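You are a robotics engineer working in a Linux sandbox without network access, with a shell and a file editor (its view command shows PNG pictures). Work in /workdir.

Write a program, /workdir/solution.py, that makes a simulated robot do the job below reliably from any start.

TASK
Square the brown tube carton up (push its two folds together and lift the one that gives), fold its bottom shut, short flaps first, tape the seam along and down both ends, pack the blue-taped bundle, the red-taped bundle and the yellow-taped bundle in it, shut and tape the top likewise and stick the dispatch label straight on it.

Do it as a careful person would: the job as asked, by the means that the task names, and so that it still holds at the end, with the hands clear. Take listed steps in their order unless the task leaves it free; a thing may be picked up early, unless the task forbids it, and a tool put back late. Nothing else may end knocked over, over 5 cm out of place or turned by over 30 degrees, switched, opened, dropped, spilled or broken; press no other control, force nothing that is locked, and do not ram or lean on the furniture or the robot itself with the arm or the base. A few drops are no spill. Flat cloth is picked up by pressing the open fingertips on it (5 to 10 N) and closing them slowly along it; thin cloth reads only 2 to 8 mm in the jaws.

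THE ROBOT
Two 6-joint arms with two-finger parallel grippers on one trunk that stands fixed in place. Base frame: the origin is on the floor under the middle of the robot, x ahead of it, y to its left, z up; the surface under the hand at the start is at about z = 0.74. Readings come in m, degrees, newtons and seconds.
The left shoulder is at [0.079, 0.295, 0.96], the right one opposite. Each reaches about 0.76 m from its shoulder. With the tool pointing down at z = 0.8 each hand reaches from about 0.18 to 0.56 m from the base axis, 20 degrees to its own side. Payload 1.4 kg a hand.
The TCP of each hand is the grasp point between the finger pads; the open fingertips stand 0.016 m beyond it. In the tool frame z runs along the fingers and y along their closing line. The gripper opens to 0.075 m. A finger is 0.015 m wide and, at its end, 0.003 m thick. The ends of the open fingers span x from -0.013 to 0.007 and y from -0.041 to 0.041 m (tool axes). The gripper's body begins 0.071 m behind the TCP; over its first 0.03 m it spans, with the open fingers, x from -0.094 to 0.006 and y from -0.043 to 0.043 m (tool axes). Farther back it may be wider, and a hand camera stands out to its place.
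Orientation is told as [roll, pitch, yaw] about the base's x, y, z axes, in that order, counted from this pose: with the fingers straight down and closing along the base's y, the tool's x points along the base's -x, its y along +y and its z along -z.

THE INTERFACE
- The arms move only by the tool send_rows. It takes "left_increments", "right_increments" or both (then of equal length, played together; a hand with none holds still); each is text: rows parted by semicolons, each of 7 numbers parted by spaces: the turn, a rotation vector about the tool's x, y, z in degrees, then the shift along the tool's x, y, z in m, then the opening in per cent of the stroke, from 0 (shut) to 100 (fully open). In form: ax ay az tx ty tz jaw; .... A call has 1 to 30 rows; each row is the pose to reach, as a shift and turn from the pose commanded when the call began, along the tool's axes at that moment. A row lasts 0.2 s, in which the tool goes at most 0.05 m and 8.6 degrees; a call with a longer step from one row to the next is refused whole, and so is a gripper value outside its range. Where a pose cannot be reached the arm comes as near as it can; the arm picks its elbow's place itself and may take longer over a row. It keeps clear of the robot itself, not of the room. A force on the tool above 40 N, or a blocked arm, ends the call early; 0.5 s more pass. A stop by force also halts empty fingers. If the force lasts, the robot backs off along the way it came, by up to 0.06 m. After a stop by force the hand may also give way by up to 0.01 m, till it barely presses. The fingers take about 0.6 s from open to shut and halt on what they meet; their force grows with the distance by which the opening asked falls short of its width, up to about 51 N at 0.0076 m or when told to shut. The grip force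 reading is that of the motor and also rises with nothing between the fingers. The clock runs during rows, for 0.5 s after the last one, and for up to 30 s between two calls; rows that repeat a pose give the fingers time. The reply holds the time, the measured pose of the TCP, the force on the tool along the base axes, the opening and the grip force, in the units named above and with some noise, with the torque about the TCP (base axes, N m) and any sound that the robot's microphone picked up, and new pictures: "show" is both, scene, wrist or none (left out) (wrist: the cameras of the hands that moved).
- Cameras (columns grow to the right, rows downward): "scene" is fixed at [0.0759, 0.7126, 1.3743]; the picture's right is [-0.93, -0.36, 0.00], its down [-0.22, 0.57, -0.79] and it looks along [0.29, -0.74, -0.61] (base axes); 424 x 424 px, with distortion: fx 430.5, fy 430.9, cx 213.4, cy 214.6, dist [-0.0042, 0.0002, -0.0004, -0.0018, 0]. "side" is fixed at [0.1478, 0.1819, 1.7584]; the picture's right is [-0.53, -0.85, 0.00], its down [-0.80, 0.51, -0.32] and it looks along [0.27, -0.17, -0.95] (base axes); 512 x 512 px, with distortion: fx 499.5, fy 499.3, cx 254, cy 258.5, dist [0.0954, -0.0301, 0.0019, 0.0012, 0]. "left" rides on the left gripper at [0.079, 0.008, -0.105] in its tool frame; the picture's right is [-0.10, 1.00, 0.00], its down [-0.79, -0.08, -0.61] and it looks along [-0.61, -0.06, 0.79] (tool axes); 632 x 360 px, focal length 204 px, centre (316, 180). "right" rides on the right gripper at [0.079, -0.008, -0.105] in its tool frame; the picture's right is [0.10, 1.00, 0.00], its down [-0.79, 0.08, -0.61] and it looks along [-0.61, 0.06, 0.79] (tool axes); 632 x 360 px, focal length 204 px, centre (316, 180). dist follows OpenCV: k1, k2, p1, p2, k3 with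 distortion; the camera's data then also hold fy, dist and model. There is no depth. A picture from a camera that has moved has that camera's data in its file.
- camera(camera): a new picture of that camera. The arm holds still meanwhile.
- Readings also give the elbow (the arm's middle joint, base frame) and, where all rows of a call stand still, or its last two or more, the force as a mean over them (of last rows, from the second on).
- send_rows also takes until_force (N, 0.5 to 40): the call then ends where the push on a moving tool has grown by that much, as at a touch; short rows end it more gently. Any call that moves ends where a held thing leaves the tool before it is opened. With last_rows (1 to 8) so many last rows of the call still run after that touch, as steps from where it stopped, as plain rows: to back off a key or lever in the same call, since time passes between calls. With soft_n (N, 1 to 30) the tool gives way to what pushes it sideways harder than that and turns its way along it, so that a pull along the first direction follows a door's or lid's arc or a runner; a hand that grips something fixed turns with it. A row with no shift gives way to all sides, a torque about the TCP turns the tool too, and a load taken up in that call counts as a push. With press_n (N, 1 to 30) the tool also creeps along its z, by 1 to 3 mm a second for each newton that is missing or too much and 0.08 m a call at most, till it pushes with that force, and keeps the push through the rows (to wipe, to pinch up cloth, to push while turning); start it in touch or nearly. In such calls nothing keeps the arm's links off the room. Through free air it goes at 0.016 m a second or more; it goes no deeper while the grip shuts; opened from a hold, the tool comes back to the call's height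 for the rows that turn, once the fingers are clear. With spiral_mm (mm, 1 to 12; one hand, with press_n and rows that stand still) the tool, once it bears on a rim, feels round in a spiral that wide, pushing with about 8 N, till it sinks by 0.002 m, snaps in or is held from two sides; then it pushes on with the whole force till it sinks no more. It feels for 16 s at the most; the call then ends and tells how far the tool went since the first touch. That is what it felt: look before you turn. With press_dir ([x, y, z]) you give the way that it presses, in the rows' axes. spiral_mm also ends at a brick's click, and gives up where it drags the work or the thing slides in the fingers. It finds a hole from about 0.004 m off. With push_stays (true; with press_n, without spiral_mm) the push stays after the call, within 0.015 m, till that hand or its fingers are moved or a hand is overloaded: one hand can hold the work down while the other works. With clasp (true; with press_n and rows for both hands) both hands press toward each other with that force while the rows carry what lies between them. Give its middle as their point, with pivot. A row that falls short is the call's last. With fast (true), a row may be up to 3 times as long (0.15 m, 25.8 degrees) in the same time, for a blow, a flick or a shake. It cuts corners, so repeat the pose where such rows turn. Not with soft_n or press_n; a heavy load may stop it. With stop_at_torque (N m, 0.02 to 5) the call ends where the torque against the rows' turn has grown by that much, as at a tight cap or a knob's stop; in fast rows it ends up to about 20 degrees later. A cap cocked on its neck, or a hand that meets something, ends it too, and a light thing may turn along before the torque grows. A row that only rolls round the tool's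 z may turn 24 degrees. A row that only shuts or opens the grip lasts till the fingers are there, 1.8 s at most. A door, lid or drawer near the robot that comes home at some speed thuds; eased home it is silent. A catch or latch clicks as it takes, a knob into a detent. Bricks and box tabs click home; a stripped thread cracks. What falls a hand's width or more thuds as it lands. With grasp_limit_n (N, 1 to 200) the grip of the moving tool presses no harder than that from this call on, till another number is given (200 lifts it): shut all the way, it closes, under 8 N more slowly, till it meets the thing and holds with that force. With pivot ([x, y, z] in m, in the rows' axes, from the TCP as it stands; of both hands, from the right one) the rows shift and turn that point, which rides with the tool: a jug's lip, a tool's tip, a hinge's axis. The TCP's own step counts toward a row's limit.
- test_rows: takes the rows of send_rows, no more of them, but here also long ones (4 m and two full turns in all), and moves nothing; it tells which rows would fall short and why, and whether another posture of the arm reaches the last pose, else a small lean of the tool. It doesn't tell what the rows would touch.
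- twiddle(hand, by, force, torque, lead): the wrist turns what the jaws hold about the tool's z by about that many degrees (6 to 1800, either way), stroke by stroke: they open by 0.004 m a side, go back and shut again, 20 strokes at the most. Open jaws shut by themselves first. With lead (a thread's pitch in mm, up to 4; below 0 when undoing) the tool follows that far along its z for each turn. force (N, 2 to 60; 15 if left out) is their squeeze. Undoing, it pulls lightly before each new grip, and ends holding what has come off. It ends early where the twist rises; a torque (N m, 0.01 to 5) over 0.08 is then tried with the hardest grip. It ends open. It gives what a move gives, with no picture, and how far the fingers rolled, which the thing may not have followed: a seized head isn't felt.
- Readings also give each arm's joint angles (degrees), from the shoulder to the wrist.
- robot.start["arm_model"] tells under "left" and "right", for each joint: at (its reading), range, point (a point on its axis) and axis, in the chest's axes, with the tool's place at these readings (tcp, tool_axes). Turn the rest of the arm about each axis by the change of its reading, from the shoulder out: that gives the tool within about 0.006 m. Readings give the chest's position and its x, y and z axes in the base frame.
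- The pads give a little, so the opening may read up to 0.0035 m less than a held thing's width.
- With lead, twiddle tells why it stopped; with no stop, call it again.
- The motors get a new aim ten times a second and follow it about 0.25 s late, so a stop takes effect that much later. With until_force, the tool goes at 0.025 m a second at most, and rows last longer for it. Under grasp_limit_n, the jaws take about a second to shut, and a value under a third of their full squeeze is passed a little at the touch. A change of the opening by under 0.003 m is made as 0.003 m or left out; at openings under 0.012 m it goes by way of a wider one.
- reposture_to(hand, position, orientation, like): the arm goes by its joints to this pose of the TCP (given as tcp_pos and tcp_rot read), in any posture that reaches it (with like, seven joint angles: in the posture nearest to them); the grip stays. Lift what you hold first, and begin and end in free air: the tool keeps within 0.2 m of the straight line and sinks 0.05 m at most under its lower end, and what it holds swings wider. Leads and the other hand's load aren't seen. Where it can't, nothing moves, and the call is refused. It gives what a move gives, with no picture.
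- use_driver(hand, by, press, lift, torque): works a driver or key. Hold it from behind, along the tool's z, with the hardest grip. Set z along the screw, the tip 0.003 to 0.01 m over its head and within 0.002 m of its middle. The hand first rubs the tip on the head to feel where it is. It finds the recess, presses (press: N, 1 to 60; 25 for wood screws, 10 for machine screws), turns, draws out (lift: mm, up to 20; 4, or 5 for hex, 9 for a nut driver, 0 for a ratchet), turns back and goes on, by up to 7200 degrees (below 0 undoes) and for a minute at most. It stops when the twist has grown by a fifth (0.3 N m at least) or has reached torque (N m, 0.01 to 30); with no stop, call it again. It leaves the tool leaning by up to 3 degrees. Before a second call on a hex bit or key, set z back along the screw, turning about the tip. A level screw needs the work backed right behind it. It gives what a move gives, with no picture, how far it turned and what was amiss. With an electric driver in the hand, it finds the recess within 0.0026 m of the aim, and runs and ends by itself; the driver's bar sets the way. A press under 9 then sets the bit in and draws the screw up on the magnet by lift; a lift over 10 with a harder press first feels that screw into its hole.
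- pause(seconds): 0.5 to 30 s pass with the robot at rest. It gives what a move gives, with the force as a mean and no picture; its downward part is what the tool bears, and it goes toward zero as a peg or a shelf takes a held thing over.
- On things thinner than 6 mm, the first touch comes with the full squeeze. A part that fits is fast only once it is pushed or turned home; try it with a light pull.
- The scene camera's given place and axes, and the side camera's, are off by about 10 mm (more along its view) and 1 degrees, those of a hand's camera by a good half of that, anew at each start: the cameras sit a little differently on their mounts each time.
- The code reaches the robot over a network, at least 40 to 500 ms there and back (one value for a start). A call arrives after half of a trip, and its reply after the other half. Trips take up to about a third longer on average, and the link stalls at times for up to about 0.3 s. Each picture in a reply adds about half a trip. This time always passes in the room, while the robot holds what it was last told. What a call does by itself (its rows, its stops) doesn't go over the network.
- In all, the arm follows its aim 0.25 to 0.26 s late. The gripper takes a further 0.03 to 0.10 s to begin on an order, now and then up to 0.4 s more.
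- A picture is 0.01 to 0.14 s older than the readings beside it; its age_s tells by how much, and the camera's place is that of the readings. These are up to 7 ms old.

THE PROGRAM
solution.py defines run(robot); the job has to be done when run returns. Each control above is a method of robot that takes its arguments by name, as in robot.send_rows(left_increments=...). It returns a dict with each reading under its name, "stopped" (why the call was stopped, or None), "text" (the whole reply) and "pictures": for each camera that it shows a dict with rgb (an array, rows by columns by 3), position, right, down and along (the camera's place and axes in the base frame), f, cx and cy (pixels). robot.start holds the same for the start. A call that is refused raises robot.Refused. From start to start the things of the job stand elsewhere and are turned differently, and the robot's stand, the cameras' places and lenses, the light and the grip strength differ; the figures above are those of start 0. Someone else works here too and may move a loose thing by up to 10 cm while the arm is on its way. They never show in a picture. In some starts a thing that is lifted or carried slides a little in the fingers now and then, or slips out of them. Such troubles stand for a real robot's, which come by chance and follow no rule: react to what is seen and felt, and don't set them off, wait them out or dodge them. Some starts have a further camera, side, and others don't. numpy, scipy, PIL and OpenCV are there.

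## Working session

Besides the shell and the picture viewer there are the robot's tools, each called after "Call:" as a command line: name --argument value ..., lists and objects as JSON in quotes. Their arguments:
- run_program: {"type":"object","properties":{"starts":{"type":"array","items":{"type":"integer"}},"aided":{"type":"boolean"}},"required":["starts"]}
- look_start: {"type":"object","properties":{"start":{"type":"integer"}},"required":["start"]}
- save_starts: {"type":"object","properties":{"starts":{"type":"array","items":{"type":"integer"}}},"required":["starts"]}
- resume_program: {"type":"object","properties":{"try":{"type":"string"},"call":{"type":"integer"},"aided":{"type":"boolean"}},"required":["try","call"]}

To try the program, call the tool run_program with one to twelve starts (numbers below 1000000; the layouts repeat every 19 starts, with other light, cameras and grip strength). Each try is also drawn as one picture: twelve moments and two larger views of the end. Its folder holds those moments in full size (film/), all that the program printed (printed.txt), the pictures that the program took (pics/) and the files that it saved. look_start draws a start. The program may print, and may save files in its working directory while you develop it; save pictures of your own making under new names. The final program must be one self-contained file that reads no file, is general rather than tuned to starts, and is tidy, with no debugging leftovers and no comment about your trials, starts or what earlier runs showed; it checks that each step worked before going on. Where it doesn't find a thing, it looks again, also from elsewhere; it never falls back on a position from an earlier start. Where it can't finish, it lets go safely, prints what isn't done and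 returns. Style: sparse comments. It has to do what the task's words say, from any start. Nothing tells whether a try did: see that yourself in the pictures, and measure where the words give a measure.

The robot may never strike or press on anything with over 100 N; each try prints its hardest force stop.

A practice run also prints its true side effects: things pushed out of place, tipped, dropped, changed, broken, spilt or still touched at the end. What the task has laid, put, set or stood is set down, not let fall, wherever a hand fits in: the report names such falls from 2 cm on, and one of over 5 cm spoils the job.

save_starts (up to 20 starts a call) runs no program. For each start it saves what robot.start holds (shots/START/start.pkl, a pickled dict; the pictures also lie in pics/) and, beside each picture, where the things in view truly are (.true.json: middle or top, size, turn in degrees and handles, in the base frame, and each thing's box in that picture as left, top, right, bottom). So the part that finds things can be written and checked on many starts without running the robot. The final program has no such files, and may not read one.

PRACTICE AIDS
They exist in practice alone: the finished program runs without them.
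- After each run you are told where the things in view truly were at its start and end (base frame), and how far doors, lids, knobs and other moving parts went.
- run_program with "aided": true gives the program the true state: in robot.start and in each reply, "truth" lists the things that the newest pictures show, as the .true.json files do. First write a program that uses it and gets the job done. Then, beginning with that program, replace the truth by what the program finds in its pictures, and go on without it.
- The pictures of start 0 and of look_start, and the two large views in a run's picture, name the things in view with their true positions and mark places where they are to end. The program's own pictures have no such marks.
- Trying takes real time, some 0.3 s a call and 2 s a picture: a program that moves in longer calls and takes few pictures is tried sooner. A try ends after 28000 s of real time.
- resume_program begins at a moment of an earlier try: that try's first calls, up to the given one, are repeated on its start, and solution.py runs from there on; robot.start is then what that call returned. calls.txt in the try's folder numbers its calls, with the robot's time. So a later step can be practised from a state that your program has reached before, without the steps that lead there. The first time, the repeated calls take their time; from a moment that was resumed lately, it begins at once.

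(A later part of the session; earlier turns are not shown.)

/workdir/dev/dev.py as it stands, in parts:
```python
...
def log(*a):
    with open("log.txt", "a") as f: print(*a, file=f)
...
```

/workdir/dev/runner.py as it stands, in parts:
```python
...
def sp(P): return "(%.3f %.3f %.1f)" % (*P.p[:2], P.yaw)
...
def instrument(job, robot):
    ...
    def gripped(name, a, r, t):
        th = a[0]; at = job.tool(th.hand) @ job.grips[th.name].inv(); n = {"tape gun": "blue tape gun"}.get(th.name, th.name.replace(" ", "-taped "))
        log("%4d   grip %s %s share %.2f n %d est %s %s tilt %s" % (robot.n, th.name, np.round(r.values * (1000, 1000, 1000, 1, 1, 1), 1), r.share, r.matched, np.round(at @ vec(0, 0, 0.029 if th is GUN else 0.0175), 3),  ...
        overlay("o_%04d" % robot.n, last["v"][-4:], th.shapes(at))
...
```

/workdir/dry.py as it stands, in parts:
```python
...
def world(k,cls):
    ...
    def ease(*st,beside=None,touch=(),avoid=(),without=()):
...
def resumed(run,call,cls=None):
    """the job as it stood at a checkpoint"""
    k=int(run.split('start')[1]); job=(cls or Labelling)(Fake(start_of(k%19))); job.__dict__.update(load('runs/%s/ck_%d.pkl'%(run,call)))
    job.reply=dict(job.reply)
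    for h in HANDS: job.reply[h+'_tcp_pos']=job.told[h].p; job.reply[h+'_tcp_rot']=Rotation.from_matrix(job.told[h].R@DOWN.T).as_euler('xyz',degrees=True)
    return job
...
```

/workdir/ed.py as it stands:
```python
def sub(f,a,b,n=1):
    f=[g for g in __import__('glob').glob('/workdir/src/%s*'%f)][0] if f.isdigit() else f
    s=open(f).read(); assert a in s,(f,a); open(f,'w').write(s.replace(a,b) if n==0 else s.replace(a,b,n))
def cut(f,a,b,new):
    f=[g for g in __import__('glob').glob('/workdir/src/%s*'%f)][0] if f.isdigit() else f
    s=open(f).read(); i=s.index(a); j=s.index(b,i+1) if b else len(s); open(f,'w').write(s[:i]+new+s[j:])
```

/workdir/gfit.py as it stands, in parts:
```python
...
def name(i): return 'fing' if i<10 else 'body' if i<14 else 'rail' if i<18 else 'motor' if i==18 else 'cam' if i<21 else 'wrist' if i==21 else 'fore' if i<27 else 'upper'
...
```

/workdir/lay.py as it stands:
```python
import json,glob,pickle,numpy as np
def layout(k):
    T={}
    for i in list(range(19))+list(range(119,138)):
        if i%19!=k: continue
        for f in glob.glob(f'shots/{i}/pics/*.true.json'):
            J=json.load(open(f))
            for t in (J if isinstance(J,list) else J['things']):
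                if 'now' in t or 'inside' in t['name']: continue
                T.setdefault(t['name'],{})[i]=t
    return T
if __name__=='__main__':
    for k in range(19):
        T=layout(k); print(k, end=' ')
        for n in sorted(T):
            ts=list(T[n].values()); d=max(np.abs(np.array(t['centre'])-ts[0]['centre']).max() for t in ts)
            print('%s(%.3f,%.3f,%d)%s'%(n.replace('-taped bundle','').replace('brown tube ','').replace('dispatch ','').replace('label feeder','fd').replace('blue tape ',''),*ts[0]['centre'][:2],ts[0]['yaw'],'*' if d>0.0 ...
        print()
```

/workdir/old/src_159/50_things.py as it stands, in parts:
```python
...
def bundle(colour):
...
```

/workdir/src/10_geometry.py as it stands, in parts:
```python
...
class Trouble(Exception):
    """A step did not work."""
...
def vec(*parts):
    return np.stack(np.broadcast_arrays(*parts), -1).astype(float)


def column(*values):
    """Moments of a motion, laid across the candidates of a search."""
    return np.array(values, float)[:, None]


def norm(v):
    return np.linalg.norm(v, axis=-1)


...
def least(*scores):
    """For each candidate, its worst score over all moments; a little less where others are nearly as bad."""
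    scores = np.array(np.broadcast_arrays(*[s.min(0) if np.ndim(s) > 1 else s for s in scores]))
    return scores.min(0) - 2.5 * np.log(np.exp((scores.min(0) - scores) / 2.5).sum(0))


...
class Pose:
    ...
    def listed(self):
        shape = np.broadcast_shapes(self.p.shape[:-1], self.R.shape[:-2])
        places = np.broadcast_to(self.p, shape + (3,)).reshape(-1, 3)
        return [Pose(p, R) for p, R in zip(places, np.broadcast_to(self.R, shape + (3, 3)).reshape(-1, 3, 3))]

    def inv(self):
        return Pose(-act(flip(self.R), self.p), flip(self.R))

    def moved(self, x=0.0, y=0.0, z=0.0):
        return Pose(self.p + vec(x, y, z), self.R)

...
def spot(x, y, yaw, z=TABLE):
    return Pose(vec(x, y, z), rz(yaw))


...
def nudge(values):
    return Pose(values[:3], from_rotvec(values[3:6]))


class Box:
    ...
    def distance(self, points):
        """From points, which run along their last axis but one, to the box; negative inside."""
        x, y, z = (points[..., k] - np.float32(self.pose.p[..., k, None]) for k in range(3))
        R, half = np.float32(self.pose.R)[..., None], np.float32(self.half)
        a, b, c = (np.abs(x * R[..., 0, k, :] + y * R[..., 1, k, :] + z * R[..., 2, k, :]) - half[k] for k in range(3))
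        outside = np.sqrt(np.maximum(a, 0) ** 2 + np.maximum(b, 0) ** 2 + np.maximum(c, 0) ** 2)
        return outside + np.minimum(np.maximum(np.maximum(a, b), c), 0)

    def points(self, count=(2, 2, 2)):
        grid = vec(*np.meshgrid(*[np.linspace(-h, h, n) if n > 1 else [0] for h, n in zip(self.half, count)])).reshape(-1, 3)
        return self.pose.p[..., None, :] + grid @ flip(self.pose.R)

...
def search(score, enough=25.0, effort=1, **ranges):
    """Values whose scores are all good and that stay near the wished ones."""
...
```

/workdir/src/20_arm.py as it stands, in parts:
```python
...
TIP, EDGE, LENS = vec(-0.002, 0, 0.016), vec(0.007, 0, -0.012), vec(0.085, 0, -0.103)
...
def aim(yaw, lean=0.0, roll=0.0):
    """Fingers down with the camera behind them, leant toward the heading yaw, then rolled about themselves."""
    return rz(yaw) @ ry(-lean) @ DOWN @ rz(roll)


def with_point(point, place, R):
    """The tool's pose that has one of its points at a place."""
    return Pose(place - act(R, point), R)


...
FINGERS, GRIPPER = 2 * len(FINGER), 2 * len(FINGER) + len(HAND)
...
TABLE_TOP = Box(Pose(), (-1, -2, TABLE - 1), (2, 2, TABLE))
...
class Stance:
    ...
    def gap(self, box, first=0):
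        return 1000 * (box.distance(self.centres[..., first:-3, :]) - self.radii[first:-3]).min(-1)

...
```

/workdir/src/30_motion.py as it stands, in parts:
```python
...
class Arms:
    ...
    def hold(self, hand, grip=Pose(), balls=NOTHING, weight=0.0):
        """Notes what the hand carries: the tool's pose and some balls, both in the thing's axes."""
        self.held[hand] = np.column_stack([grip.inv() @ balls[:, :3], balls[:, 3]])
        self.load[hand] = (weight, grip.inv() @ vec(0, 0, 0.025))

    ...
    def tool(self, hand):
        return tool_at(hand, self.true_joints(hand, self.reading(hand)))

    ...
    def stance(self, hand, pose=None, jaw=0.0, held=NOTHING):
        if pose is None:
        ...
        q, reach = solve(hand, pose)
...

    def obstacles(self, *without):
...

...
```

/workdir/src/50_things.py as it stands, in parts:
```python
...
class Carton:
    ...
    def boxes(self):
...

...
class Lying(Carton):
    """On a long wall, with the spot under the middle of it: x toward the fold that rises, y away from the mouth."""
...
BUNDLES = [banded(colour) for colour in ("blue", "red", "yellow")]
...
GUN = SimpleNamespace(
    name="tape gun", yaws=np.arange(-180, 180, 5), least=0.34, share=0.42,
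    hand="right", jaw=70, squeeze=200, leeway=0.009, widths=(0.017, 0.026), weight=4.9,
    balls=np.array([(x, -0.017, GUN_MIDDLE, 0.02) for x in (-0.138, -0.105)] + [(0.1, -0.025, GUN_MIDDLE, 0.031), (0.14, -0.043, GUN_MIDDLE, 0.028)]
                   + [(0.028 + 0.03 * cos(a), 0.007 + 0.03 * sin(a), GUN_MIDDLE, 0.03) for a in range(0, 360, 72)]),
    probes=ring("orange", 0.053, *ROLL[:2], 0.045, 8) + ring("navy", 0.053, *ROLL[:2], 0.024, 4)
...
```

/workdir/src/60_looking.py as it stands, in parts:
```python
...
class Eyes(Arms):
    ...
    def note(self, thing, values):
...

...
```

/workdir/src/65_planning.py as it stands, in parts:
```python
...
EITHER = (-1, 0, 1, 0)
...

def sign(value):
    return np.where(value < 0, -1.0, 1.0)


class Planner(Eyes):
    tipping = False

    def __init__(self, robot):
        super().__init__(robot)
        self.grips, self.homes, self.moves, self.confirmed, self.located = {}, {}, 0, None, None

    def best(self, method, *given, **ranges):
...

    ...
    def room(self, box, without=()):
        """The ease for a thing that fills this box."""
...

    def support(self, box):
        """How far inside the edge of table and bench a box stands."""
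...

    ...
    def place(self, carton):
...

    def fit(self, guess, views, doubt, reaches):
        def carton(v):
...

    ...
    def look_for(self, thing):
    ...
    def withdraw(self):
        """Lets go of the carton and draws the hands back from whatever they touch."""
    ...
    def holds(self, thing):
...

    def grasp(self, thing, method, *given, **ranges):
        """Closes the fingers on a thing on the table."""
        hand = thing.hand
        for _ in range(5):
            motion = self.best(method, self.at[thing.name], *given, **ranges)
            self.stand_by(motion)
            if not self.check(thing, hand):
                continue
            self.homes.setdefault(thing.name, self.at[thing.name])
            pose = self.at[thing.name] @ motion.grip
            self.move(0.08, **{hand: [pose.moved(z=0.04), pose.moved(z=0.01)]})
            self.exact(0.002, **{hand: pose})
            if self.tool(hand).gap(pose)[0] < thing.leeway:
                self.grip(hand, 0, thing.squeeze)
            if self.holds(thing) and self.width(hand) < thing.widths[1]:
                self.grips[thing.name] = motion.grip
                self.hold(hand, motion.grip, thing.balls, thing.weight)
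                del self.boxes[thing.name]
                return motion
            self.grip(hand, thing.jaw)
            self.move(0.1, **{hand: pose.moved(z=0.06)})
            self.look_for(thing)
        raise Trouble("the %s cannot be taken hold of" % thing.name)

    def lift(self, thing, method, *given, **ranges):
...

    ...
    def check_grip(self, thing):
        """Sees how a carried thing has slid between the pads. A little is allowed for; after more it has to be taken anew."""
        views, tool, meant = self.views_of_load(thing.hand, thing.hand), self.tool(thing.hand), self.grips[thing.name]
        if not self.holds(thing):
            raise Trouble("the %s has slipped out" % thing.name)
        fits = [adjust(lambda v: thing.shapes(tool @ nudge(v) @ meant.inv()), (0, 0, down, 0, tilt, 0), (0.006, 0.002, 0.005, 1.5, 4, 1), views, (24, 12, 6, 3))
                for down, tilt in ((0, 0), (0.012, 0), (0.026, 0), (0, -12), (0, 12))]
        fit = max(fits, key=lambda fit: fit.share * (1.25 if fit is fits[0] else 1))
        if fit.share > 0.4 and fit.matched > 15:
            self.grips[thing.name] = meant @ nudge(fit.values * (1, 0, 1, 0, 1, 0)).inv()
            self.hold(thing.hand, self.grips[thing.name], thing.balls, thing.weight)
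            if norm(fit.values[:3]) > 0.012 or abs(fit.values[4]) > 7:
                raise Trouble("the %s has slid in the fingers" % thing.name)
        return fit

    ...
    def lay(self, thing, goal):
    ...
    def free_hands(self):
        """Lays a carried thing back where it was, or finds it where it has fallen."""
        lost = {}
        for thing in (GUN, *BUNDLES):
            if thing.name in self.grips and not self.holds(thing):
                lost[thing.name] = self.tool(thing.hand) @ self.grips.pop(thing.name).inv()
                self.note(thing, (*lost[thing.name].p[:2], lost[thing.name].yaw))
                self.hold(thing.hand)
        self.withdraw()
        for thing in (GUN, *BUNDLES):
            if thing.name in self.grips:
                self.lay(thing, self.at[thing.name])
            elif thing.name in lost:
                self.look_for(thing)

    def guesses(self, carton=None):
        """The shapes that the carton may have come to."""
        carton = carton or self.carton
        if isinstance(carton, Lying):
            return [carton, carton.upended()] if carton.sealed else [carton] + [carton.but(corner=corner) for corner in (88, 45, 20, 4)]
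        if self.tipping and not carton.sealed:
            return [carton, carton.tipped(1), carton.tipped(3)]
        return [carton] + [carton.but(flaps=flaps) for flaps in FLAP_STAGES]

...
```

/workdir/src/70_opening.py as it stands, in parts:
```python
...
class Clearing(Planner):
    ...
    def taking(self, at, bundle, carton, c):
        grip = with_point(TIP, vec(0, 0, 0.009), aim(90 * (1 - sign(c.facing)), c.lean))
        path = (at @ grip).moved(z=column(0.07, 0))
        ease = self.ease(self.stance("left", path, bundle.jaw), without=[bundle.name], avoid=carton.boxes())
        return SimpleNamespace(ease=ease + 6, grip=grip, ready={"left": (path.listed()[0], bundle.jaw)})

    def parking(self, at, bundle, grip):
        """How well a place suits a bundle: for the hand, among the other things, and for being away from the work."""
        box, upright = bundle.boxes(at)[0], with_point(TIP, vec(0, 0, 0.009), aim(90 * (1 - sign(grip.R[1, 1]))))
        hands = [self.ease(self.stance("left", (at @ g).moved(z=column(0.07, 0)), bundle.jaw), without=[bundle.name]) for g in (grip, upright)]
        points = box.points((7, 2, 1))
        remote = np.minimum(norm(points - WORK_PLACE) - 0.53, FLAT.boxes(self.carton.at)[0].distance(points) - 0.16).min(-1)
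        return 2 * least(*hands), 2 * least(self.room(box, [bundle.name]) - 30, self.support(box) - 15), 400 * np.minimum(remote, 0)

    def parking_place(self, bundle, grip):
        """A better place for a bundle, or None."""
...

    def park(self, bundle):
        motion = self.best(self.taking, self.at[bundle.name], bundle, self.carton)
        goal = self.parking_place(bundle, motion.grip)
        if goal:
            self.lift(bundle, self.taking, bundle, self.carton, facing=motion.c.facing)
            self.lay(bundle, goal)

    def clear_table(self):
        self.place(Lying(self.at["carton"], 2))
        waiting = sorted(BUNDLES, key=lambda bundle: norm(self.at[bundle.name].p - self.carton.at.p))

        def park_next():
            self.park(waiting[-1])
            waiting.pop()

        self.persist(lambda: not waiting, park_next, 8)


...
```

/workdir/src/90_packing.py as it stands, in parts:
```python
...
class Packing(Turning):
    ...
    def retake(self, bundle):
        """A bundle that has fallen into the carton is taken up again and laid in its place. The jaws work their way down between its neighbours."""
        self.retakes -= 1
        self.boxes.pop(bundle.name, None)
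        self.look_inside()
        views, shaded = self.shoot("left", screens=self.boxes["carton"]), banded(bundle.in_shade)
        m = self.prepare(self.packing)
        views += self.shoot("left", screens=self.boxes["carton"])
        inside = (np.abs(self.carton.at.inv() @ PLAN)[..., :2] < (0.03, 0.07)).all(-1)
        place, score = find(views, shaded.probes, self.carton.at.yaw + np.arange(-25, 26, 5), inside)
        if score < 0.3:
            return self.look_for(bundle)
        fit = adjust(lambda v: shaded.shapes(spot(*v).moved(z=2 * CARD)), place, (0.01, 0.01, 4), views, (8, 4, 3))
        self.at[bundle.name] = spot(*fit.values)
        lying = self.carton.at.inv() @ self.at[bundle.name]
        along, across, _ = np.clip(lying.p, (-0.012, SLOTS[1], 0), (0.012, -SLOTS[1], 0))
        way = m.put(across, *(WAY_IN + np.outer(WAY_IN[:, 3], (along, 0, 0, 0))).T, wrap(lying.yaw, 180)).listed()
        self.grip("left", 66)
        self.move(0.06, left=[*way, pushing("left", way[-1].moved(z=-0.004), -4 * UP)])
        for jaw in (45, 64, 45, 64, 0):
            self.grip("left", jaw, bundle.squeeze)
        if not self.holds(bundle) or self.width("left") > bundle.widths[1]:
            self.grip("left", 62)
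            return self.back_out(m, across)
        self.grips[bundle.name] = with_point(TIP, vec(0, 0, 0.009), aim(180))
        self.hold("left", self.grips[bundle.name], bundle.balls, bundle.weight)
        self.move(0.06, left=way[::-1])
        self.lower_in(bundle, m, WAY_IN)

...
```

```bash
cd /workdir; grep -n "\.hand\b" src/*.py | grep -v -E "20_arm" | cut -c1-170; grep -n "class Thing" -A32 src/50_things.py; grep -n "BUNDLES =" -B16 -A4 src/50_things.py; grep -n "def ease" -A14 src/*.py | cut -d- -f3- ; grep -n "def go" -A30 src/30_motion.py; head -20 src/10_geometry.py; cat ed.py; grep -n "def state_of" -A8 dev/*.py
```

```text
src/30_motion.py:75:            q = s.q - self.offset[s.hand]
src/65_planning.py:203:        carrying = [thing.hand for thing in (GUN, *BUNDLES) if thing.name in self.grips]
src/65_planning.py:225:        return self.width(thing.hand) > thing.widths[0]
src/65_planning.py:229:        hand = thing.hand
src/65_planning.py:253:        self.move(0.06, **{thing.hand: (self.at[thing.name] @ grip).moved(z=0.025)})
src/65_planning.py:264:        views, tool, meant = self.views_of_load(thing.hand, thing.hand), self.tool(thing.hand), self.grips[thing.name]
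src/65_planning.py:272:            self.hold(thing.hand, self.grips[thing.name], thing.balls, thing.weight)
src/65_planning.py:279:        self.move(0.05, **{thing.hand: pose.moved(z=0.006)})
src/65_planning.py:280:        self.hold(thing.hand)
src/65_planning.py:281:        self.move(0.05, **{thing.hand: pose})
src/65_planning.py:282:        self.grip(thing.hand, jaw)
src/65_planning.py:287:        if self.aimed(thing.hand).gap(pose)[0] > 0.035:
src/65_planning.py:288:            self.go(thing.hand, pose.moved(z=0.03))
src/65_planning.py:291:        self.move(0.1, **{thing.hand: pose.moved(z=0.06)})
src/65_planning.py:292:        self.check(thing, thing.hand)
src/65_planning.py:299:                lost[thing.name] = self.tool(thing.hand) @ self.grips.pop(thing.name).inv()
src/65_planning.py:301:                self.hold(thing.hand)
src/80_closing.py:28:        hand, first = m.hand, self.carton.flaps[k]
src/80_closing.py:60:        self.move(0.05, 20, **{m.hand: pushing(m.hand, m.grip(vec(*angles), self.carton.at), -np.reshape(down, (-1, 1)) * UP)})
src/80_closing.py:61:        if not 0.001 < self.width(m.hand) < 0.008:
src/80_closing.py:65:        self.move(0.06, **{m.hand: m.grip(self.carton.flaps[m.k])})
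src/80_closing.py:66:        self.grip(m.hand, 0)
src/80_closing.py:70:        self.move(0.05, 20, **{m.hand: m.grip(angle, self.carton.at)})
src/80_closing.py:71:        self.grip(m.hand, 30)
src/80_closing.py:72:        self.move(0.08, **{m.hand: m.grip(angle, self.carton.at, 1)})
src/80_closing.py:74:        self.review([m.hand], *self.guesses())
93-    boxes=lambda at: [Box(at, (-0.124, -0.131, 0), (0.284, 0.131, 0.013))])
94-
95-BAND, BUNDLE_HALF = 0.062, vec(0.11, 0.019, 0.0175)
96-
97-
98-def banded(colour):
99-    return SimpleNamespace(
100-        name=colour + " bundle", colour=colour, in_shade="navy" if colour == "blue" else colour, yaws=np.arange(-90, 90, 5), least=0.45, share=0.25,
101-        hand="left", jaw=80, squeeze=40, leeway=0.006, widths=(0.029, 0.047), weight=4.0,
102-        balls=np.array([(x, 0, BUNDLE_HALF[2], 0.02) for x in np.linspace(-0.095, 0.095, 7)]),
103-        probes=row(colour, 0.025, (-BAND - 0.005, -BAND + 0.005, BAND - 0.005, BAND + 0.005), (-0.006, 0.006))
104-        + row(colour, 0.025, (-0.1, -0.02, 0.02, 0.1), 0, -1),
105-        shapes=lambda at: [(colour, [drum(at @ Pose((x, 0, 0.017), ry(90)), 0.019, -0.012, 0.012, 12) for x in (-BAND, BAND)])],
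106-        boxes=lambda at: [Box(at.along(z=BUNDLE_HALF[2]), -BUNDLE_HALF, BUNDLE_HALF)])
107-
108-
109:BUNDLES = [banded(colour) for colour in ("blue", "red", "yellow")]
110-
111-# The tape gun lies on its side, its nose toward +x.
112-ROLL, ROLLER, GUN_MIDDLE = vec(0.034, 0.01, 0), vec(0.142, -0.05, 0), 0.029
113-GUN = SimpleNamespace(
src/30_motion.py:70:    def ease(self, *stances, beside=None, touch=(), avoid=(), without=()):
        """The least gap in mm, where a degree to a joint's limit counts as three; the fingers may touch some boxes."""
        boxes = self.obstacles("carton", *without)
        scores = [stances[0].apart(other) for other in (*stances[1:], beside) if other]
        for s in stances:
            q = s.q - self.offset[s.hand]
            scores += [5 + 3 * np.minimum(q - LOW, HIGH - q).min(-1), 4 + 1500 * s.reach]
            scores += [s.gap(box) for box in (*boxes, *avoid)] + [s.gap(box, FINGERS) for box in (TABLE_TOP, *touch)]
        return least(*scores)

    def send(self, rows, again=2, **options):
        count = len(next(iter(rows.values())))
        for first in range(0, count, 30):
            parts, texts = {hand: todo[first:first + 30] for hand, todo in rows.items()}, {}
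            for hand, part in parts.items():
171:    def go(self, hand, goal, speed=0.24, without=()):
172-        """Travels to a pose round whatever is in the way."""
173-        if hand in self.adrift:
174-            self.settle(hand)
175-        other = self.stance(OTHER[hand])
176-        boxes = [TABLE_TOP, *self.obstacles(*without)]
177-
178-        def clearance(q):
179-            s, read = Stance(hand, q, self.jaw[hand], self.held[hand]), q - self.offset[hand]
180-            return np.min([6 * np.minimum(read - LOW, HIGH - read).min(-1), s.apart(other)] + [s.gap(box) for box in boxes], 0)
181-
182-        for gap in (25, 12, 4):
183-            way = route(clearance, self.stance(hand).q, solve(hand, goal)[0], gap)
184-            if way:
185-                break
186-        else:
187-            raise Trouble("no way for the %s hand" % hand)
188-        poses, speed = [], min(speed, 0.15) if self.load[hand][0] else speed
189-        for a, b in zip(way, way[1:]):
190-            fine = np.linspace(a, b, 21)
191-            far, turned = 20 * np.max(tool_at(hand, fine[:-1]).gap(tool_at(hand, fine[1:])), 1)
192-            count = max(1, math.ceil(max(far / 0.19, turned / 33) / speed))
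193-            poses += [tool_at(hand, np.linspace(a, b, count + 1)[1:]), tool_at(hand, b)]
194-        self.move(0.245, 42, **{hand: poses[:-1]})
"""Squares a tube carton up, tapes its bottom, packs three bundles, tapes its top and labels it."""
import math
import re
from types import SimpleNamespace

import cv2
import numpy as np
from scipy.spatial.transform import Rotation


class Trouble(Exception):
    """A step did not work."""


# ---------------------------------------------------------------- geometry (metres and degrees; all of it takes arrays)

UP = np.array([0.0, 0.0, 1.0])
TABLE = 0.74


def sub(f,a,b,n=1):
    f=[g for g in __import__('glob').glob('/workdir/src/%s*'%f)][0] if f.isdigit() else f
    s=open(f).read(); assert a in s,(f,a); open(f,'w').write(s.replace(a,b) if n==0 else s.replace(a,b,n))
def cut(f,a,b,new):
    f=[g for g in __import__('glob').glob('/workdir/src/%s*'%f)][0] if f.isdigit() else f
    s=open(f).read(); i=s.index(a); j=s.index(b,i+1) if b else len(s); open(f,'w').write(s[:i]+new+s[j:])
dev/dev.py:31:def state_of(job):
dev/dev.py-32-    return {k: v for k, v in job.__dict__.items() if k not in ("robot", "reply", "first_views", "views")}
dev/dev.py-33-def plain(views):
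dev/dev.py-34-    return [{k: v for k, v in view.__dict__.items() if k not in ("rgb", "tints", "front")} for view in views]
dev/dev.py-35-def pack(o):
dev/dev.py-36-    if isinstance(o, (Pose, Box)) or type(o).__name__ in ("Carton", "Lying"): return ("@", type(o).__name__, pack(o.__dict__))
dev/dev.py-37-    if isinstance(o, dict): return {k: pack(v) for k, v in o.items()}
dev/dev.py-38-    if isinstance(o, list): return [pack(v) for v in o]
dev/dev.py-39-    return o
```

```bash
cd /workdir; grep -n "is GUN\|is not GUN\|self.grips\b" src/*.py | cut -c1-160; cat > e1.py <<'E'
from ed import *
sub('65','''def sign(value):
    return np.where(value < 0, -1.0, 1.0)
''','''def sign(value):
    return np.where(value < 0, -1.0, 1.0)


def by_hand(thing, hand):
    return SimpleNamespace(**{**vars(thing), "hand": hand})
''')
sub('65','self.grips, self.homes, self.moves, self.confirmed, self.located = {}, {}, 0, None, None','self.grips, self.carriers, self.homes, self.moves, self.confirmed, self.located = {}, {}, {}, 0, None, None')
sub('65','carrying = [thing.hand for thing in (GUN, *BUNDLES) if thing.name in self.grips]','carrying = [thing.hand for thing in self.carried()]')
sub('65','''    def grasp(self, thing, method''','''    def note_grip(self, thing, grip):
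        self.grips[thing.name], self.carriers[thing.name] = grip, thing.hand
        self.hold(thing.hand, grip, thing.balls, thing.weight)

    def carried(self):
        return [by_hand(thing, self.carriers[thing.name]) for thing in (GUN, *BUNDLES) if thing.name in self.grips]

    def grasp(self, thing, method''')
sub('65','''                self.grips[thing.name] = motion.grip
                self.hold(hand, motion.grip, thing.balls, thing.weight)
''','''                self.note_grip(thing, motion.grip)
''')
sub('65','''            self.grips[thing.name] = meant @ nudge(fit.values * (1, 0, 1, 0, 1, 0)).inv()
            self.hold(thing.hand, self.grips[thing.name], thing.balls, thing.weight)
''','''            self.note_grip(thing, meant @ nudge(fit.values * (1, 0, 1, 0, 1, 0)).inv())
''')
cut('65','        lost = {}\n','    def guesses','''        things = self.carried()
        lost = [thing for thing in things if not self.holds(thing)]
        for thing in lost:
            at = self.tool(thing.hand) @ self.grips.pop(thing.name).inv()
            self.note(thing, (*at.p[:2], at.yaw))
            self.hold(thing.hand)
        self.withdraw()
        for thing in things:
            self.lay(thing, self.at[thing.name]) if thing.name in self.grips else self.look_for(thing)

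''')
sub('90','''        self.grips[bundle.name] = with_point(TIP, vec(0, 0, 0.009), aim(180))
        self.hold("left", self.grips[bundle.name], bundle.balls, bundle.weight)
''','''        self.note_grip(bundle, with_point(TIP, vec(0, 0, 0.009), aim(180)))
''')
sub('70','self.ease(self.stance("left", path, bundle.jaw), without=[bundle.name], avoid=carton.boxes())','self.ease(self.stance(bundle.hand, path, bundle.jaw), without=[bundle.name], avoid=carton.boxes())')
sub('70','ready={"left": (path.listed()[0], bundle.jaw)}','ready={bundle.hand: (path.listed()[0], bundle.jaw)}')
cut('70','    def park(self, bundle):','    def clear_table','''    def pass_over(self, bundle):
        """The right hand, if it can, lays a bundle where the left one reaches it well."""
        passed = by_hand(bundle, "right")
        motion = self.best(self.taking, self.at[bundle.name], passed, self.carton)

        def score(c):
            at = spot(c.x, c.y, c.yaw)
            box = bundle.boxes(at)[0]
            beside = least(*[1000 * part.distance(box.points((7, 2, 1))).min(-1) for part in self.carton.boxes()])
            return (self.taking(at, passed, self.carton, motion.c).ease, self.taking(at, bundle, self.carton, c).ease,
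                    least(self.room(box, [bundle.name]) - 30, beside - 25, self.support(box) - 15))

        (x, y, _), yaw = self.at[bundle.name].p, self.at[bundle.name].yaw
        c = search(score, effort=2, x=(0.22, x, 0.6, 2), y=(-0.35, y, 0.35, 2), yaw=(yaw - 180, yaw, yaw + 180, 2), facing=EITHER, lean=0)
        if min(motion.ease, c.ease) > 5:
            self.lift(passed, self.taking, passed, self.carton, facing=motion.c.facing)
            self.lay(passed, spot(c.x, c.y, c.yaw))

    def park(self, bundle):
        motion = self.best(self.taking, self.at[bundle.name], bundle, self.carton)
        if motion.ease < 0 or motion.c.lean > 35:
            self.pass_over(bundle)
            motion = self.best(self.taking, self.at[bundle.name], bundle, self.carton)
        goal = self.parking_place(bundle, motion.grip)
        if goal:
            self.lift(bundle, self.taking, bundle, self.carton, facing=motion.c.facing)
            self.lay(bundle, goal)

''')
E
python3 e1.py; git diff --no-index --stat old/src_165 src 2>/dev/null | tail -5; diff <(sed -n '/def free_hands/,/def guesses/p' old/src_165/65_planning.py) <(sed -n '/def free_hands/,/def guesses/p' src/65_planning.py); cat lib.py | head -30; cat py
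```

```text
src/60_looking.py:80:        for box in self.boxes.get(GUN.name, ()) if thing is not GUN else ():
src/65_planning.py:25:        self.grips, self.homes, self.moves, self.confirmed, self.located = {}, {}, 0, None, None
src/65_planning.py:203:        carrying = [thing.hand for thing in (GUN, *BUNDLES) if thing.name in self.grips]
src/65_planning.py:242:                self.grips[thing.name] = motion.grip
src/65_planning.py:264:        views, tool, meant = self.views_of_load(thing.hand, thing.hand), self.tool(thing.hand), self.grips[thing.name]
src/65_planning.py:271:            self.grips[thing.name] = meant @ nudge(fit.values * (1, 0, 1, 0, 1, 0)).inv()
src/65_planning.py:272:            self.hold(thing.hand, self.grips[thing.name], thing.balls, thing.weight)
src/65_planning.py:283:        del self.grips[thing.name]
src/65_planning.py:286:        pose = goal @ self.grips[thing.name]
src/65_planning.py:298:            if thing.name in self.grips and not self.holds(thing):
src/65_planning.py:299:                lost[thing.name] = self.tool(thing.hand) @ self.grips.pop(thing.name).inv()
src/65_planning.py:304:            if thing.name in self.grips:
src/80_closing.py:289:        frame, grip = carton.frame, self.grips.get(GUN.name) or gun_grip(True, c.lean)
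src/80_closing.py:290:        usual = self.grips.get(GUN.name) or gun_grip(True, np.mean(c.lean))
src/90_packing.py:91:        m, meant = self.prepare(self.packing), self.grips[bundle.name]
src/90_packing.py:93:        self.lower_in(bundle, m, WAY_IN, meant.inv() @ self.grips[bundle.name])
src/90_packing.py:122:        self.grips[bundle.name] = with_point(TIP, vec(0, 0, 0.009), aim(180))
src/90_packing.py:123:        self.hold("left", self.grips[bundle.name], bundle.balls, bundle.weight)
3,8c3,8
<         lost = {}
<         for thing in (GUN, *BUNDLES):
<             if thing.name in self.grips and not self.holds(thing):
<                 lost[thing.name] = self.tool(thing.hand) @ self.grips.pop(thing.name).inv()
<                 self.note(thing, (*lost[thing.name].p[:2], lost[thing.name].yaw))
<                 self.hold(thing.hand)
---
>         things = self.carried()
>         lost = [thing for thing in things if not self.holds(thing)]
>         for thing in lost:
>             at = self.tool(thing.hand) @ self.grips.pop(thing.name).inv()
>             self.note(thing, (*at.p[:2], at.yaw))
>             self.hold(thing.hand)
10,14c10,11
<         for thing in (GUN, *BUNDLES):
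<             if thing.name in self.grips:
<                 self.lay(thing, self.at[thing.name])
<             elif thing.name in lost:
<                 self.look_for(thing)
---
>         for thing in things:
>             self.lay(thing, self.at[thing.name]) if thing.name in self.grips else self.look_for(thing)
import glob as _g
for _f in sorted(_g.glob('/workdir/src/*.py'))+['/workdir/dev/dev.py']: exec(compile(open(_f).read(),_f,'exec'))
class Fake:
    class Refused(Exception): pass
    def __init__(self,start): self.start=start
def start_of(n): return pickle.load(open('/workdir/shots/%d/start.pkl'%n,'rb'))
def draw(v,shapes,name='',dim=True):
    im=np.uint8(np.clip((v.raw*v.gain)[...,::-1],0,255)).copy()
    if dim:
        m=cv2.resize(np.uint8(v.front<3),None,fx=4,fy=4,interpolation=cv2.INTER_NEAREST)[:im.shape[0],:im.shape[1]]
        im[:m.shape[0],:m.shape[1]][(m-cv2.erode(m,np.ones((3,3),np.uint8)))>0]=(255,0,255)
    for col,sol in shapes:
        s=outline(v,sol)
        if len(s):
            for p in v.project(between(np.vstack(sol),s)): cv2.circle(im,tuple(np.round(p).astype(int)),1,(0,255,0),-1)
    cv2.putText(im,name,(5,15),0,0.5,(0,255,255)); return im
def sheet(ims,cols,out='/workdir/v/m.png',scale=1):
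    H=max(i.shape[0] for i in ims); W=max(i.shape[1] for i in ims); ims=[np.pad(i,((0,H-i.shape[0]),(0,W-i.shape[1]),(0,0))) for i in ims]
    ims+=[ims[0]*0]*(-len(ims)%cols); cv2.imwrite(out,cv2.resize(np.vstack([np.hstack(ims[i:i+cols]) for i in range(0,len(ims),cols)]),None,fx=scale,fy=scale,interpolation=cv2.INTER_AREA))
#!/bin/bash
cd /workdir; OMP_NUM_THREADS=1 PYTHONPATH=/workdir:$PYTHONPATH exec python3 "$@"
```

```bash
cd /workdir; cat > e1.py <<'E'
from ed import *
sub('60','if thing is not GUN else ()','if thing.name != GUN.name else ()')
E
python3 e1.py; grep -n -E "\bis (not )?[A-Z]{3,}|in BUNDLES|== *GUN|\(thing\)" src/*.py | cut -c1-150; grep -n "th is GUN\|is GUN" dev/*.py | cut -c1-80; sed -i 's/th is GUN/th.name == GUN.name/' dev/runner.py
cat > t.py <<'E'
from dry import *
rng=np.random.default_rng(0)
def trial(job,b):
    got=[]
    job.lift=lambda th,m,*g,**k: got.append('%s takes e%.0f l%.0f'%(th.hand,(mm:=job.best(m,job.at[th.name],*g,**k)).ease,mm.c.lean))
    def lay(th,goal): job.note(th,(*goal.p[:2],goal.yaw)); got.append('>'+sp(goal))
    job.lay=lay; job.park(b); return ' '.join(got)
for run,ck in (('166_start135',86),('166_start154',85),('166_start158',85)):
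    job=resumed(run,ck); b=BUNDLES[0]; base={n:job.at[n] for n in (x.name for x in BUNDLES)}
    for t in range(5):
        for x in BUNDLES:
            a=base[x.name]; job.note(x,(*(a.p[:2]+rng.normal(size=2)*0.006),a.yaw+rng.normal()*2))
        print(run,trial(job,b))
for k in (2,6,12,15,18,7):
    job=world(k,Labelling)
    print(k,[b.name[0]+' '+trial(job,b) for b in sorted(BUNDLES,key=lambda b:-norm(job.at[b.name].p-job.carton.at.p))])
E
time ./py t.py
```

```text
src/65_planning.py:21:    return SimpleNamespace(**{**vars(thing), "hand": hand})
src/65_planning.py:152:        self.look_for(thing)
src/65_planning.py:252:            if self.holds(thing) and self.width(hand) < thing.widths[1]:
src/65_planning.py:258:            self.look_for(thing)
src/65_planning.py:264:        self.check_grip(thing)
src/65_planning.py:275:        if not self.holds(thing):
src/65_planning.py:306:        lost = [thing for thing in things if not self.holds(thing)]
src/65_planning.py:313:            self.lay(thing, self.at[thing.name]) if thing.name in self.grips else self.look_for(thing)
src/90_packing.py:151:        for bundle in BUNDLES:
dev/runner.py:55:        log("%4d   grip %s %s share %.2f n %d est %s %s tilt %s
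166_start135 left takes e7 l47 >(0.27 0.56 115)
166_start135 right takes e7 l-3 >(0.39 0.07 -56) left takes e99 l0 >(0.24 0.58 102)
166_start135 left takes e11 l48 >(0.29 0.55 116)
166_start135 right takes e7 l-5 >(0.39 0.08 -58) left takes e98 l0 >(0.27 0.55 114)
166_start135 right takes e6 l-9 >(0.40 0.08 -59) left takes e98 l0 >(0.29 0.55 -62)
166_start154 left takes e11 l45 >(0.29 0.56 112)
166_start154 right takes e7 l-7 >(0.40 0.08 -59) left takes e98 l0 >(0.28 0.56 110)
166_start154 right takes e6 l-10 >(0.40 0.08 -61) left takes e97 l0 >(0.52 0.56 -89)
166_start154 left takes e6 l48 >(0.27 0.56 113)
166_start154 right takes e7 l-6 >(0.39 0.08 -59) left takes e99 l0 >(0.28 0.55 114)
166_start158 left takes e2 l46 >(0.35 0.48 174)
166_start158 left takes e3 l42 >(0.35 0.48 170)
166_start158 left takes e2 l43 >(0.35 0.48 170)
166_start158 left takes e2 l46 >(0.35 0.49 170)
166_start158 left takes e2 l45 >(0.35 0.49 164)
2 ['y left takes e56 l1 >(0.41 0.68 161)', 'r left takes e72 l1 >(0.41 0.59 -20)', 'b right takes e7 l-2 >(0.39 0.00 176) left takes e77 l1 >(0.39 0.51 160)']
6 ['y left takes e33 l2 >(0.41 0.68 -19)', 'r left takes e43 l-0 >(0.40 0.59 -20)', 'b left takes e2 l48 >(0.39 0.51 -20)']
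12 ['y left takes e91 l0 >(0.41 0.68 161)', 'b right takes e25 l-0 >(0.37 0.11 -15) left takes e53 l0 >(0.41 0.59 -19)', 'r left takes e34 l-7 >(0.40 0.51 161)']
15 ['y left takes e39 l1 >(0.41 0.68 161)', 'r left takes e26 l6 >(0.41 0.59 -19)', 'b left takes e38 l24 >(0.39 0.51 161)']
18 ['r left takes e47 l-0 >(0.41 0.68 161)', 'y left takes e39 l-10 >(0.41 0.59 -20)', 'b left takes e35 l18 >(0.39 0.51 160)']
7 ['y left takes e55 l-1 >(0.41 0.68 -67)', 'r left takes e19 l7 >(0.35 0.62 113)', 'b left takes e42 l18 >(0.29 0.56 113)']
real	0m16.133s
user	0m15.895s
sys	0m0.192s
```

```bash
cd /workdir; cat > e1.py <<'E'
from ed import *
sub('30','''        boxes = self.obstacles("carton", *without)
        scores = [stances[0]''','''        boxes, touch = self.obstacles("carton", *without), touch if "table" in without else (TABLE_TOP, *touch)
        scores = [stances[0]''')
sub('30','[s.gap(box, FINGERS) for box in (TABLE_TOP, *touch)]','[s.gap(box, FINGERS) for box in touch]')
sub('70','''        hands = [self.ease(self.stance("left", (at @ g).moved(z=column(0.07, 0)), bundle.jaw), without=[bundle.name]) for g in (grip, upright)]
''','''        arms = [self.stance("left", (at @ g).moved(z=column(0.07, 0)), bundle.jaw) for g in (grip, upright)]
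        hands = [self.ease(arm, without=[bundle.name, "table"]) for arm in arms]
''')
sub('70','''    def pass_over(self, bundle):
        """The right hand, if it can, lays a bundle where the left one reaches it well."""''','''    def pass_over(self, bundle, enough):
        """The right hand, if it has enough ease for that, lays a bundle where the left one reaches it well."""''')
sub('70','if min(motion.ease, c.ease) > 5:','if min(motion.ease, c.ease) > enough:')
sub('70','''        if motion.ease < 0 or motion.c.lean > 35:
            self.pass_over(bundle)
''','''        if motion.ease < 3:
            self.pass_over(bundle, max(motion.ease + 6, -6))
''')
E
python3 e1.py; grep -n "def obstacles" -A4 src/*.py | cut -c1-170; cat >> t.py <<'E'
print('leaflet nearer')
for run,ck in (('166_start135',86),('166_start154',85),('166_start158',85)):
    for dx,dy in ((0.01,0),(0.02,0),(0,-0.08),(-0.03,-0.1),(0.03,-0.09)):
        job=resumed(run,ck); b=BUNDLES[0]; a=job.at[b.name]; job.note(b,(a.p[0]+dx,a.p[1]+dy,a.yaw))
        print(run,dx,dy,trial(job,b))
E
time ./py t.py
```

```text
src/30_motion.py:67:    def obstacles(self, *without):
src/30_motion.py-68-        return [box for name, group in self.boxes.items() if name not in without for box in group]
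src/30_motion.py-69-
src/30_motion.py-70-    def ease(self, *stances, beside=None, touch=(), avoid=(), without=()):
src/30_motion.py-71-        """The least gap in mm, where a degree to a joint's limit counts as three; the fingers may touch some boxes."""
166_start135 left takes e7 l47 >(0.28 0.56 116)
166_start135 left takes e6 l46 >(0.26 0.55 106)
166_start135 left takes e11 l48 >(0.28 0.56 115)
166_start135 left takes e6 l46 >(0.26 0.57 106)
166_start135 left takes e7 l45 >(0.28 0.56 118)
166_start154 left takes e11 l45 >(0.29 0.57 112)
166_start154 left takes e8 l45 >(0.28 0.57 110)
166_start154 left takes e8 l48 >(0.30 0.56 113)
166_start154 left takes e6 l48 >(0.28 0.55 114)
166_start154 left takes e6 l49 >(0.50 0.46 -5)
166_start158 left takes e2 l46 >(0.35 0.48 173)
166_start158 left takes e3 l42 >(0.36 0.48 170)
166_start158 left takes e2 l43 >(0.34 0.48 173)
166_start158 left takes e2 l46 >(0.35 0.48 169)
166_start158 left takes e2 l45 >(0.34 0.49 168)
2 ['y left takes e56 l1 >(0.41 0.68 161)', 'r left takes e72 l1 >(0.41 0.59 -20)', 'b left takes e6 l48 >(0.40 0.50 161)']
6 ['y left takes e33 l2 >(0.41 0.68 -19)', 'r left takes e43 l-0 >(0.40 0.59 -20)', 'b left takes e2 l48 >(0.39 0.50 -20)']
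12 ['y left takes e91 l0 >(0.41 0.68 161)', 'b left takes e20 l45 >(0.41 0.59 161)', 'r left takes e34 l-7 >(0.40 0.51 161)']
15 ['y left takes e39 l1 >(0.41 0.68 161)', 'r left takes e26 l6 >(0.41 0.59 -19)', 'b left takes e38 l24 >(0.39 0.51 161)']
18 ['r left takes e47 l-0 >(0.41 0.68 161)', 'y left takes e39 l-10 >(0.41 0.59 -20)', 'b left takes e35 l18 >(0.39 0.51 160)']
7 ['y left takes e55 l-1 >(0.41 0.68 -67)', 'r left takes e19 l7 >(0.35 0.62 113)', 'b left takes e42 l18 >(0.29 0.56 113)']
leaflet nearer
166_start135 0.01 0 left takes e7 l50 >(0.28 0.55 115)
166_start135 0.02 0 left takes e3 l52 >(0.28 0.55 114)
166_start135 0 -0.08 right takes e5 l1 >(0.39 0.01 -0) left takes e74 l1 >(0.23 0.61 98)
166_start135 -0.03 -0.1 right takes e4 l1 >(0.41 0.05 -28) left takes e81 l1 >(0.28 0.55 115)
166_start135 0.03 -0.09 left takes e-63 l55 >(0.28 0.55 114)
166_start154 0.01 0 left takes e6 l51 >(0.28 0.55 111)
166_start154 0.02 0 left takes e1 l53 >(0.28 0.56 112)
166_start154 0 -0.08 right takes e5 l1 >(0.39 0.01 0) left takes e74 l1 >(0.28 0.56 112)
166_start154 -0.03 -0.1 right takes e4 l1 >(0.39 0.00 -178) left takes e74 l1 >(0.28 0.56 -67)
166_start154 0.03 -0.09 left takes e-67 l55 >(0.28 0.56 111)
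166_start158 0.01 0 left takes e2 l51 >(0.35 0.49 168)
166_start158 0.02 0 right takes e14 l-3 >(0.36 0.13 -14) left takes e66 l0 >(0.36 0.49 -12)
166_start158 0 -0.08 right takes e3 l1 >(0.35 0.12 -14) left takes e64 l0 >(0.36 0.49 -12)
166_start158 -0.03 -0.1 right takes e2 l1 >(0.35 0.12 166) left takes e63 l0 >(0.35 0.48 169)
166_start158 0.03 -0.09 right takes e21 l1 >(0.35 0.13 -13) left takes e65 l0 >(0.36 0.49 -12)
real	0m22.625s
user	0m22.312s
sys	0m0.238s
```

```bash
cd /workdir; ls exp | tr '\n' ' '; sed -n '70,130p' dev/runner.py | cut -c1-220; cat > exp/relay.py <<'E'

_park, _clear = Clearing.park, Clearing.clear_table
def _layout2(job): return norm(job.at["blue bundle"].p[:2] - (0.555, -0.105)) < 0.03 and job.carton.at.p[1] < -0.2
def park(self, bundle):
    if self.__dict__.get("forced") == "skip":
        if bundle.colour == "blue": return
    elif self.__dict__.get("forced") == "relay":
        log("FORCED RELAY", bundle.name); self.pass_over(bundle, 0)
    return _park(self, bundle)
def clear_table(self):
    self.place(Lying(self.at["carton"], 2))
    self.forced = "skip" if _layout2(self) else "relay"
    _clear(self)
    if self.forced == "relay": raise Trouble("enough")
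    self.forced = None
Clearing.park, Clearing.clear_table = park, clear_table
E
EXP=exp/relay.py python3 go.py 'survey;clear_table;square_up;stand_up;close;job.turn_over(job.packing);pack'
```

```text
again.py block.py body.py cal.py e1.py e2.py e3.py e4.py e5.py e6.py e7.py e8.py e9.py f1.py f2.py f3.py f4.py flaps.py g1.py g2.py g3.py lat.py lb.py look.py r.py rule.py sq.py stand.py t1.py t2.py turn.py up.py up2.py up3.py up4.py up5.py x.py     send = cls.send
    def told(self, rows, again=2, **o):
        count = len(next(iter(rows.values()))); step = (CHUNK if last.get("drawing") or not TAPE_ONLY else 0) or count
        for i in range(0, count, step):
            try: send(self, {h: r[i:i + step] for h, r in rows.items()}, again, **o, **(dict(show=SHOW) if CHUNK and SHOW and not last.get("going") else {}))
            finally:
                for th in (GUN, *BUNDLES):
                    t = TRUTH.get({"tape gun": "blue tape gun"}.get(th.name, th.name.replace(" ", "-taped ")))
                    if th.name not in self.grips or not t or t["n"] != robot.n: last.pop(th.name, 0) if th.name not in self.grips else 0; continue
                    p = 1000 * (self.tool(th.hand).inv() @ np.array(t["centre"])); w = 1000 * self.width(th.hand)
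                    p0, w0 = last.setdefault(th.name, (p, w))
                    if 1.5 < abs(w - w0) < 6 or w < 10: log("%4d   SLID %s %s w%.1f -> %s w%.1f" % (robot.n, th.name, p0.round(), w0, p.round(), w)); last[th.name] = (p, w)
                if VERBOSE and last.get("drawing") and GUN.name in self.grips:
                    g, b = TRUTH["blue tape gun"], dict(TRUTH["brown tube carton"]); b["top"] = min([b["centre"] + rz(b["yaw"]) @ (0, s, 0) for s in (0.0818, -0.0818)], key=lambda p: norm(p - self.carton.at.p)); est = se
                    n = est.R[:, 2]; v = np.subtract(g["centre"], g["handles"][0]); v = unit(v - n * (v @ n)); R = np.column_stack([v, np.cross(n, v), n]) @ rz(-10.38)
                    F = spot(*b["top"][:2], self.carton.at.yaw + wrap(b["yaw"] - self.carton.at.yaw, 180), self.carton.frame.p[2]); G = F.inv() @ Pose(g["centre"], R); E = self.carton.frame.inv() @ est
                    hh = lambda G: np.degrees(np.arctan2(-G.R[2, 0], -G.R[0, 0]))
                    log("%4d     true %s h%.0f n%s | est %s h%.0f | f%s" % (robot.n, np.round(1000 * (G @ ROLLER)).astype(int), hh(G), np.round(np.degrees(G.R[::2, 2])).astype(int), np.round(1000 * (E @ NOSE)).astype(int
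                        np.round(F.R.T @ self.felt("right", self.grips[GUN.name].inv() @ NOSE), 1)), "l%s %s r%s" % (np.round(1000 * (F.inv() @ self.tool("left") @ TIP)).astype(int), np.round(F.R.T @ self.felt("left"), 1
                elif VERBOSE and not last.get("going"):
                    log("%4d     " % robot.n + " ".join("%s%s f%s r%.0f w%.1f" % (h[0].upper(), "[%.0f %.0f %.1f]" % tuple(1000 * (self.tool(h) @ TIP)), np.round(self.felt(h), 1), norm(self.reply[h + "_force"]), 1000 * s
                        changes())
    cls.send = told; go = cls.go
    def going(self, *a, **k):
        last["going"] = 1
        try: go(self, *a, **k)
        finally: last["going"] = 0
    cls.go = going
    draw = cls.draw
    def drawing(self, *a, **k):
        last["drawing"] = 1
        try: return draw(self, *a, **k)
        finally: last["drawing"] = 0
    cls.draw = drawing
    for name in CHECKPOINTS:
        if hasattr(cls, name): wrap_(name, checkpoint)
    def surveyed(name, a, r, t): log("  ".join("%s %s" % (n, sp(p)) for n, p in job.at.items()))
    def keep(name, a, r, t): save("v_survey.pkl", plain(a[0]))
    def spied(name, a, r, t): save("v_survey.pkl", plain(a[1])) if "footing" not in vars(job) and a[0] is LEAFLET or a[0].name not in job.at and r is None else 0
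    wrap_("survey", None, surveyed); wrap_("map_table", None, keep); wrap_("spy", None, spied); wrap_("shoot", None, shot); wrap_("fit", None, fitted); wrap_("inspect", fresh, seen); wrap_("locate", fresh, seen)
    wrap_("check", fresh, checked); wrap_("best", None, planned); wrap_("best_spot", None, spotted); wrap_("go"); wrap_("stand_by"); wrap_("move")
TAPE_ONLY = 1
CHECKPOINTS = "lay_tape survey park open_up slide crack square stand crease trap roll_in haul flatten spread turn_gun tape shift topple put_in retake stick take_label lay_label wipe free_hands drag finish".split()
def run(robot):
    _, STAGES, FIRST, STATE = min(CASES, key=lambda c: abs(c[0] - robot.start['time_s']))
    robot = Spy(robot, FIRST); job = JOB(robot)
    if STATE: job.__dict__.update(unpack(pickle.loads(zlib.decompress(base64.b64decode(STATE)))))
    instrument(job, robot); t = time.process_time()
    try:
        for stage in STAGES:
            log("%4d == %s" % (robot.n, stage)); save("ck_%d.pkl" % robot.n, state_of(job)); exec(stage if "(" in stage else "job.%s()" % stage)
    except Trouble as e: print("TROUBLE", stage, e)
    except Exception: print(traceback.format_exc()[-900:])
    log("%4d END t=%.0f cpu=%.0f MB=%.0f" % (robot.n, robot.t, time.process_time() - t, __import__("resource").getrusage(0).ru_maxrss / 1e3)); save("ck_%d.pkl" % robot.n, state_of(job)); save("truth.pkl", TRUTH)
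```

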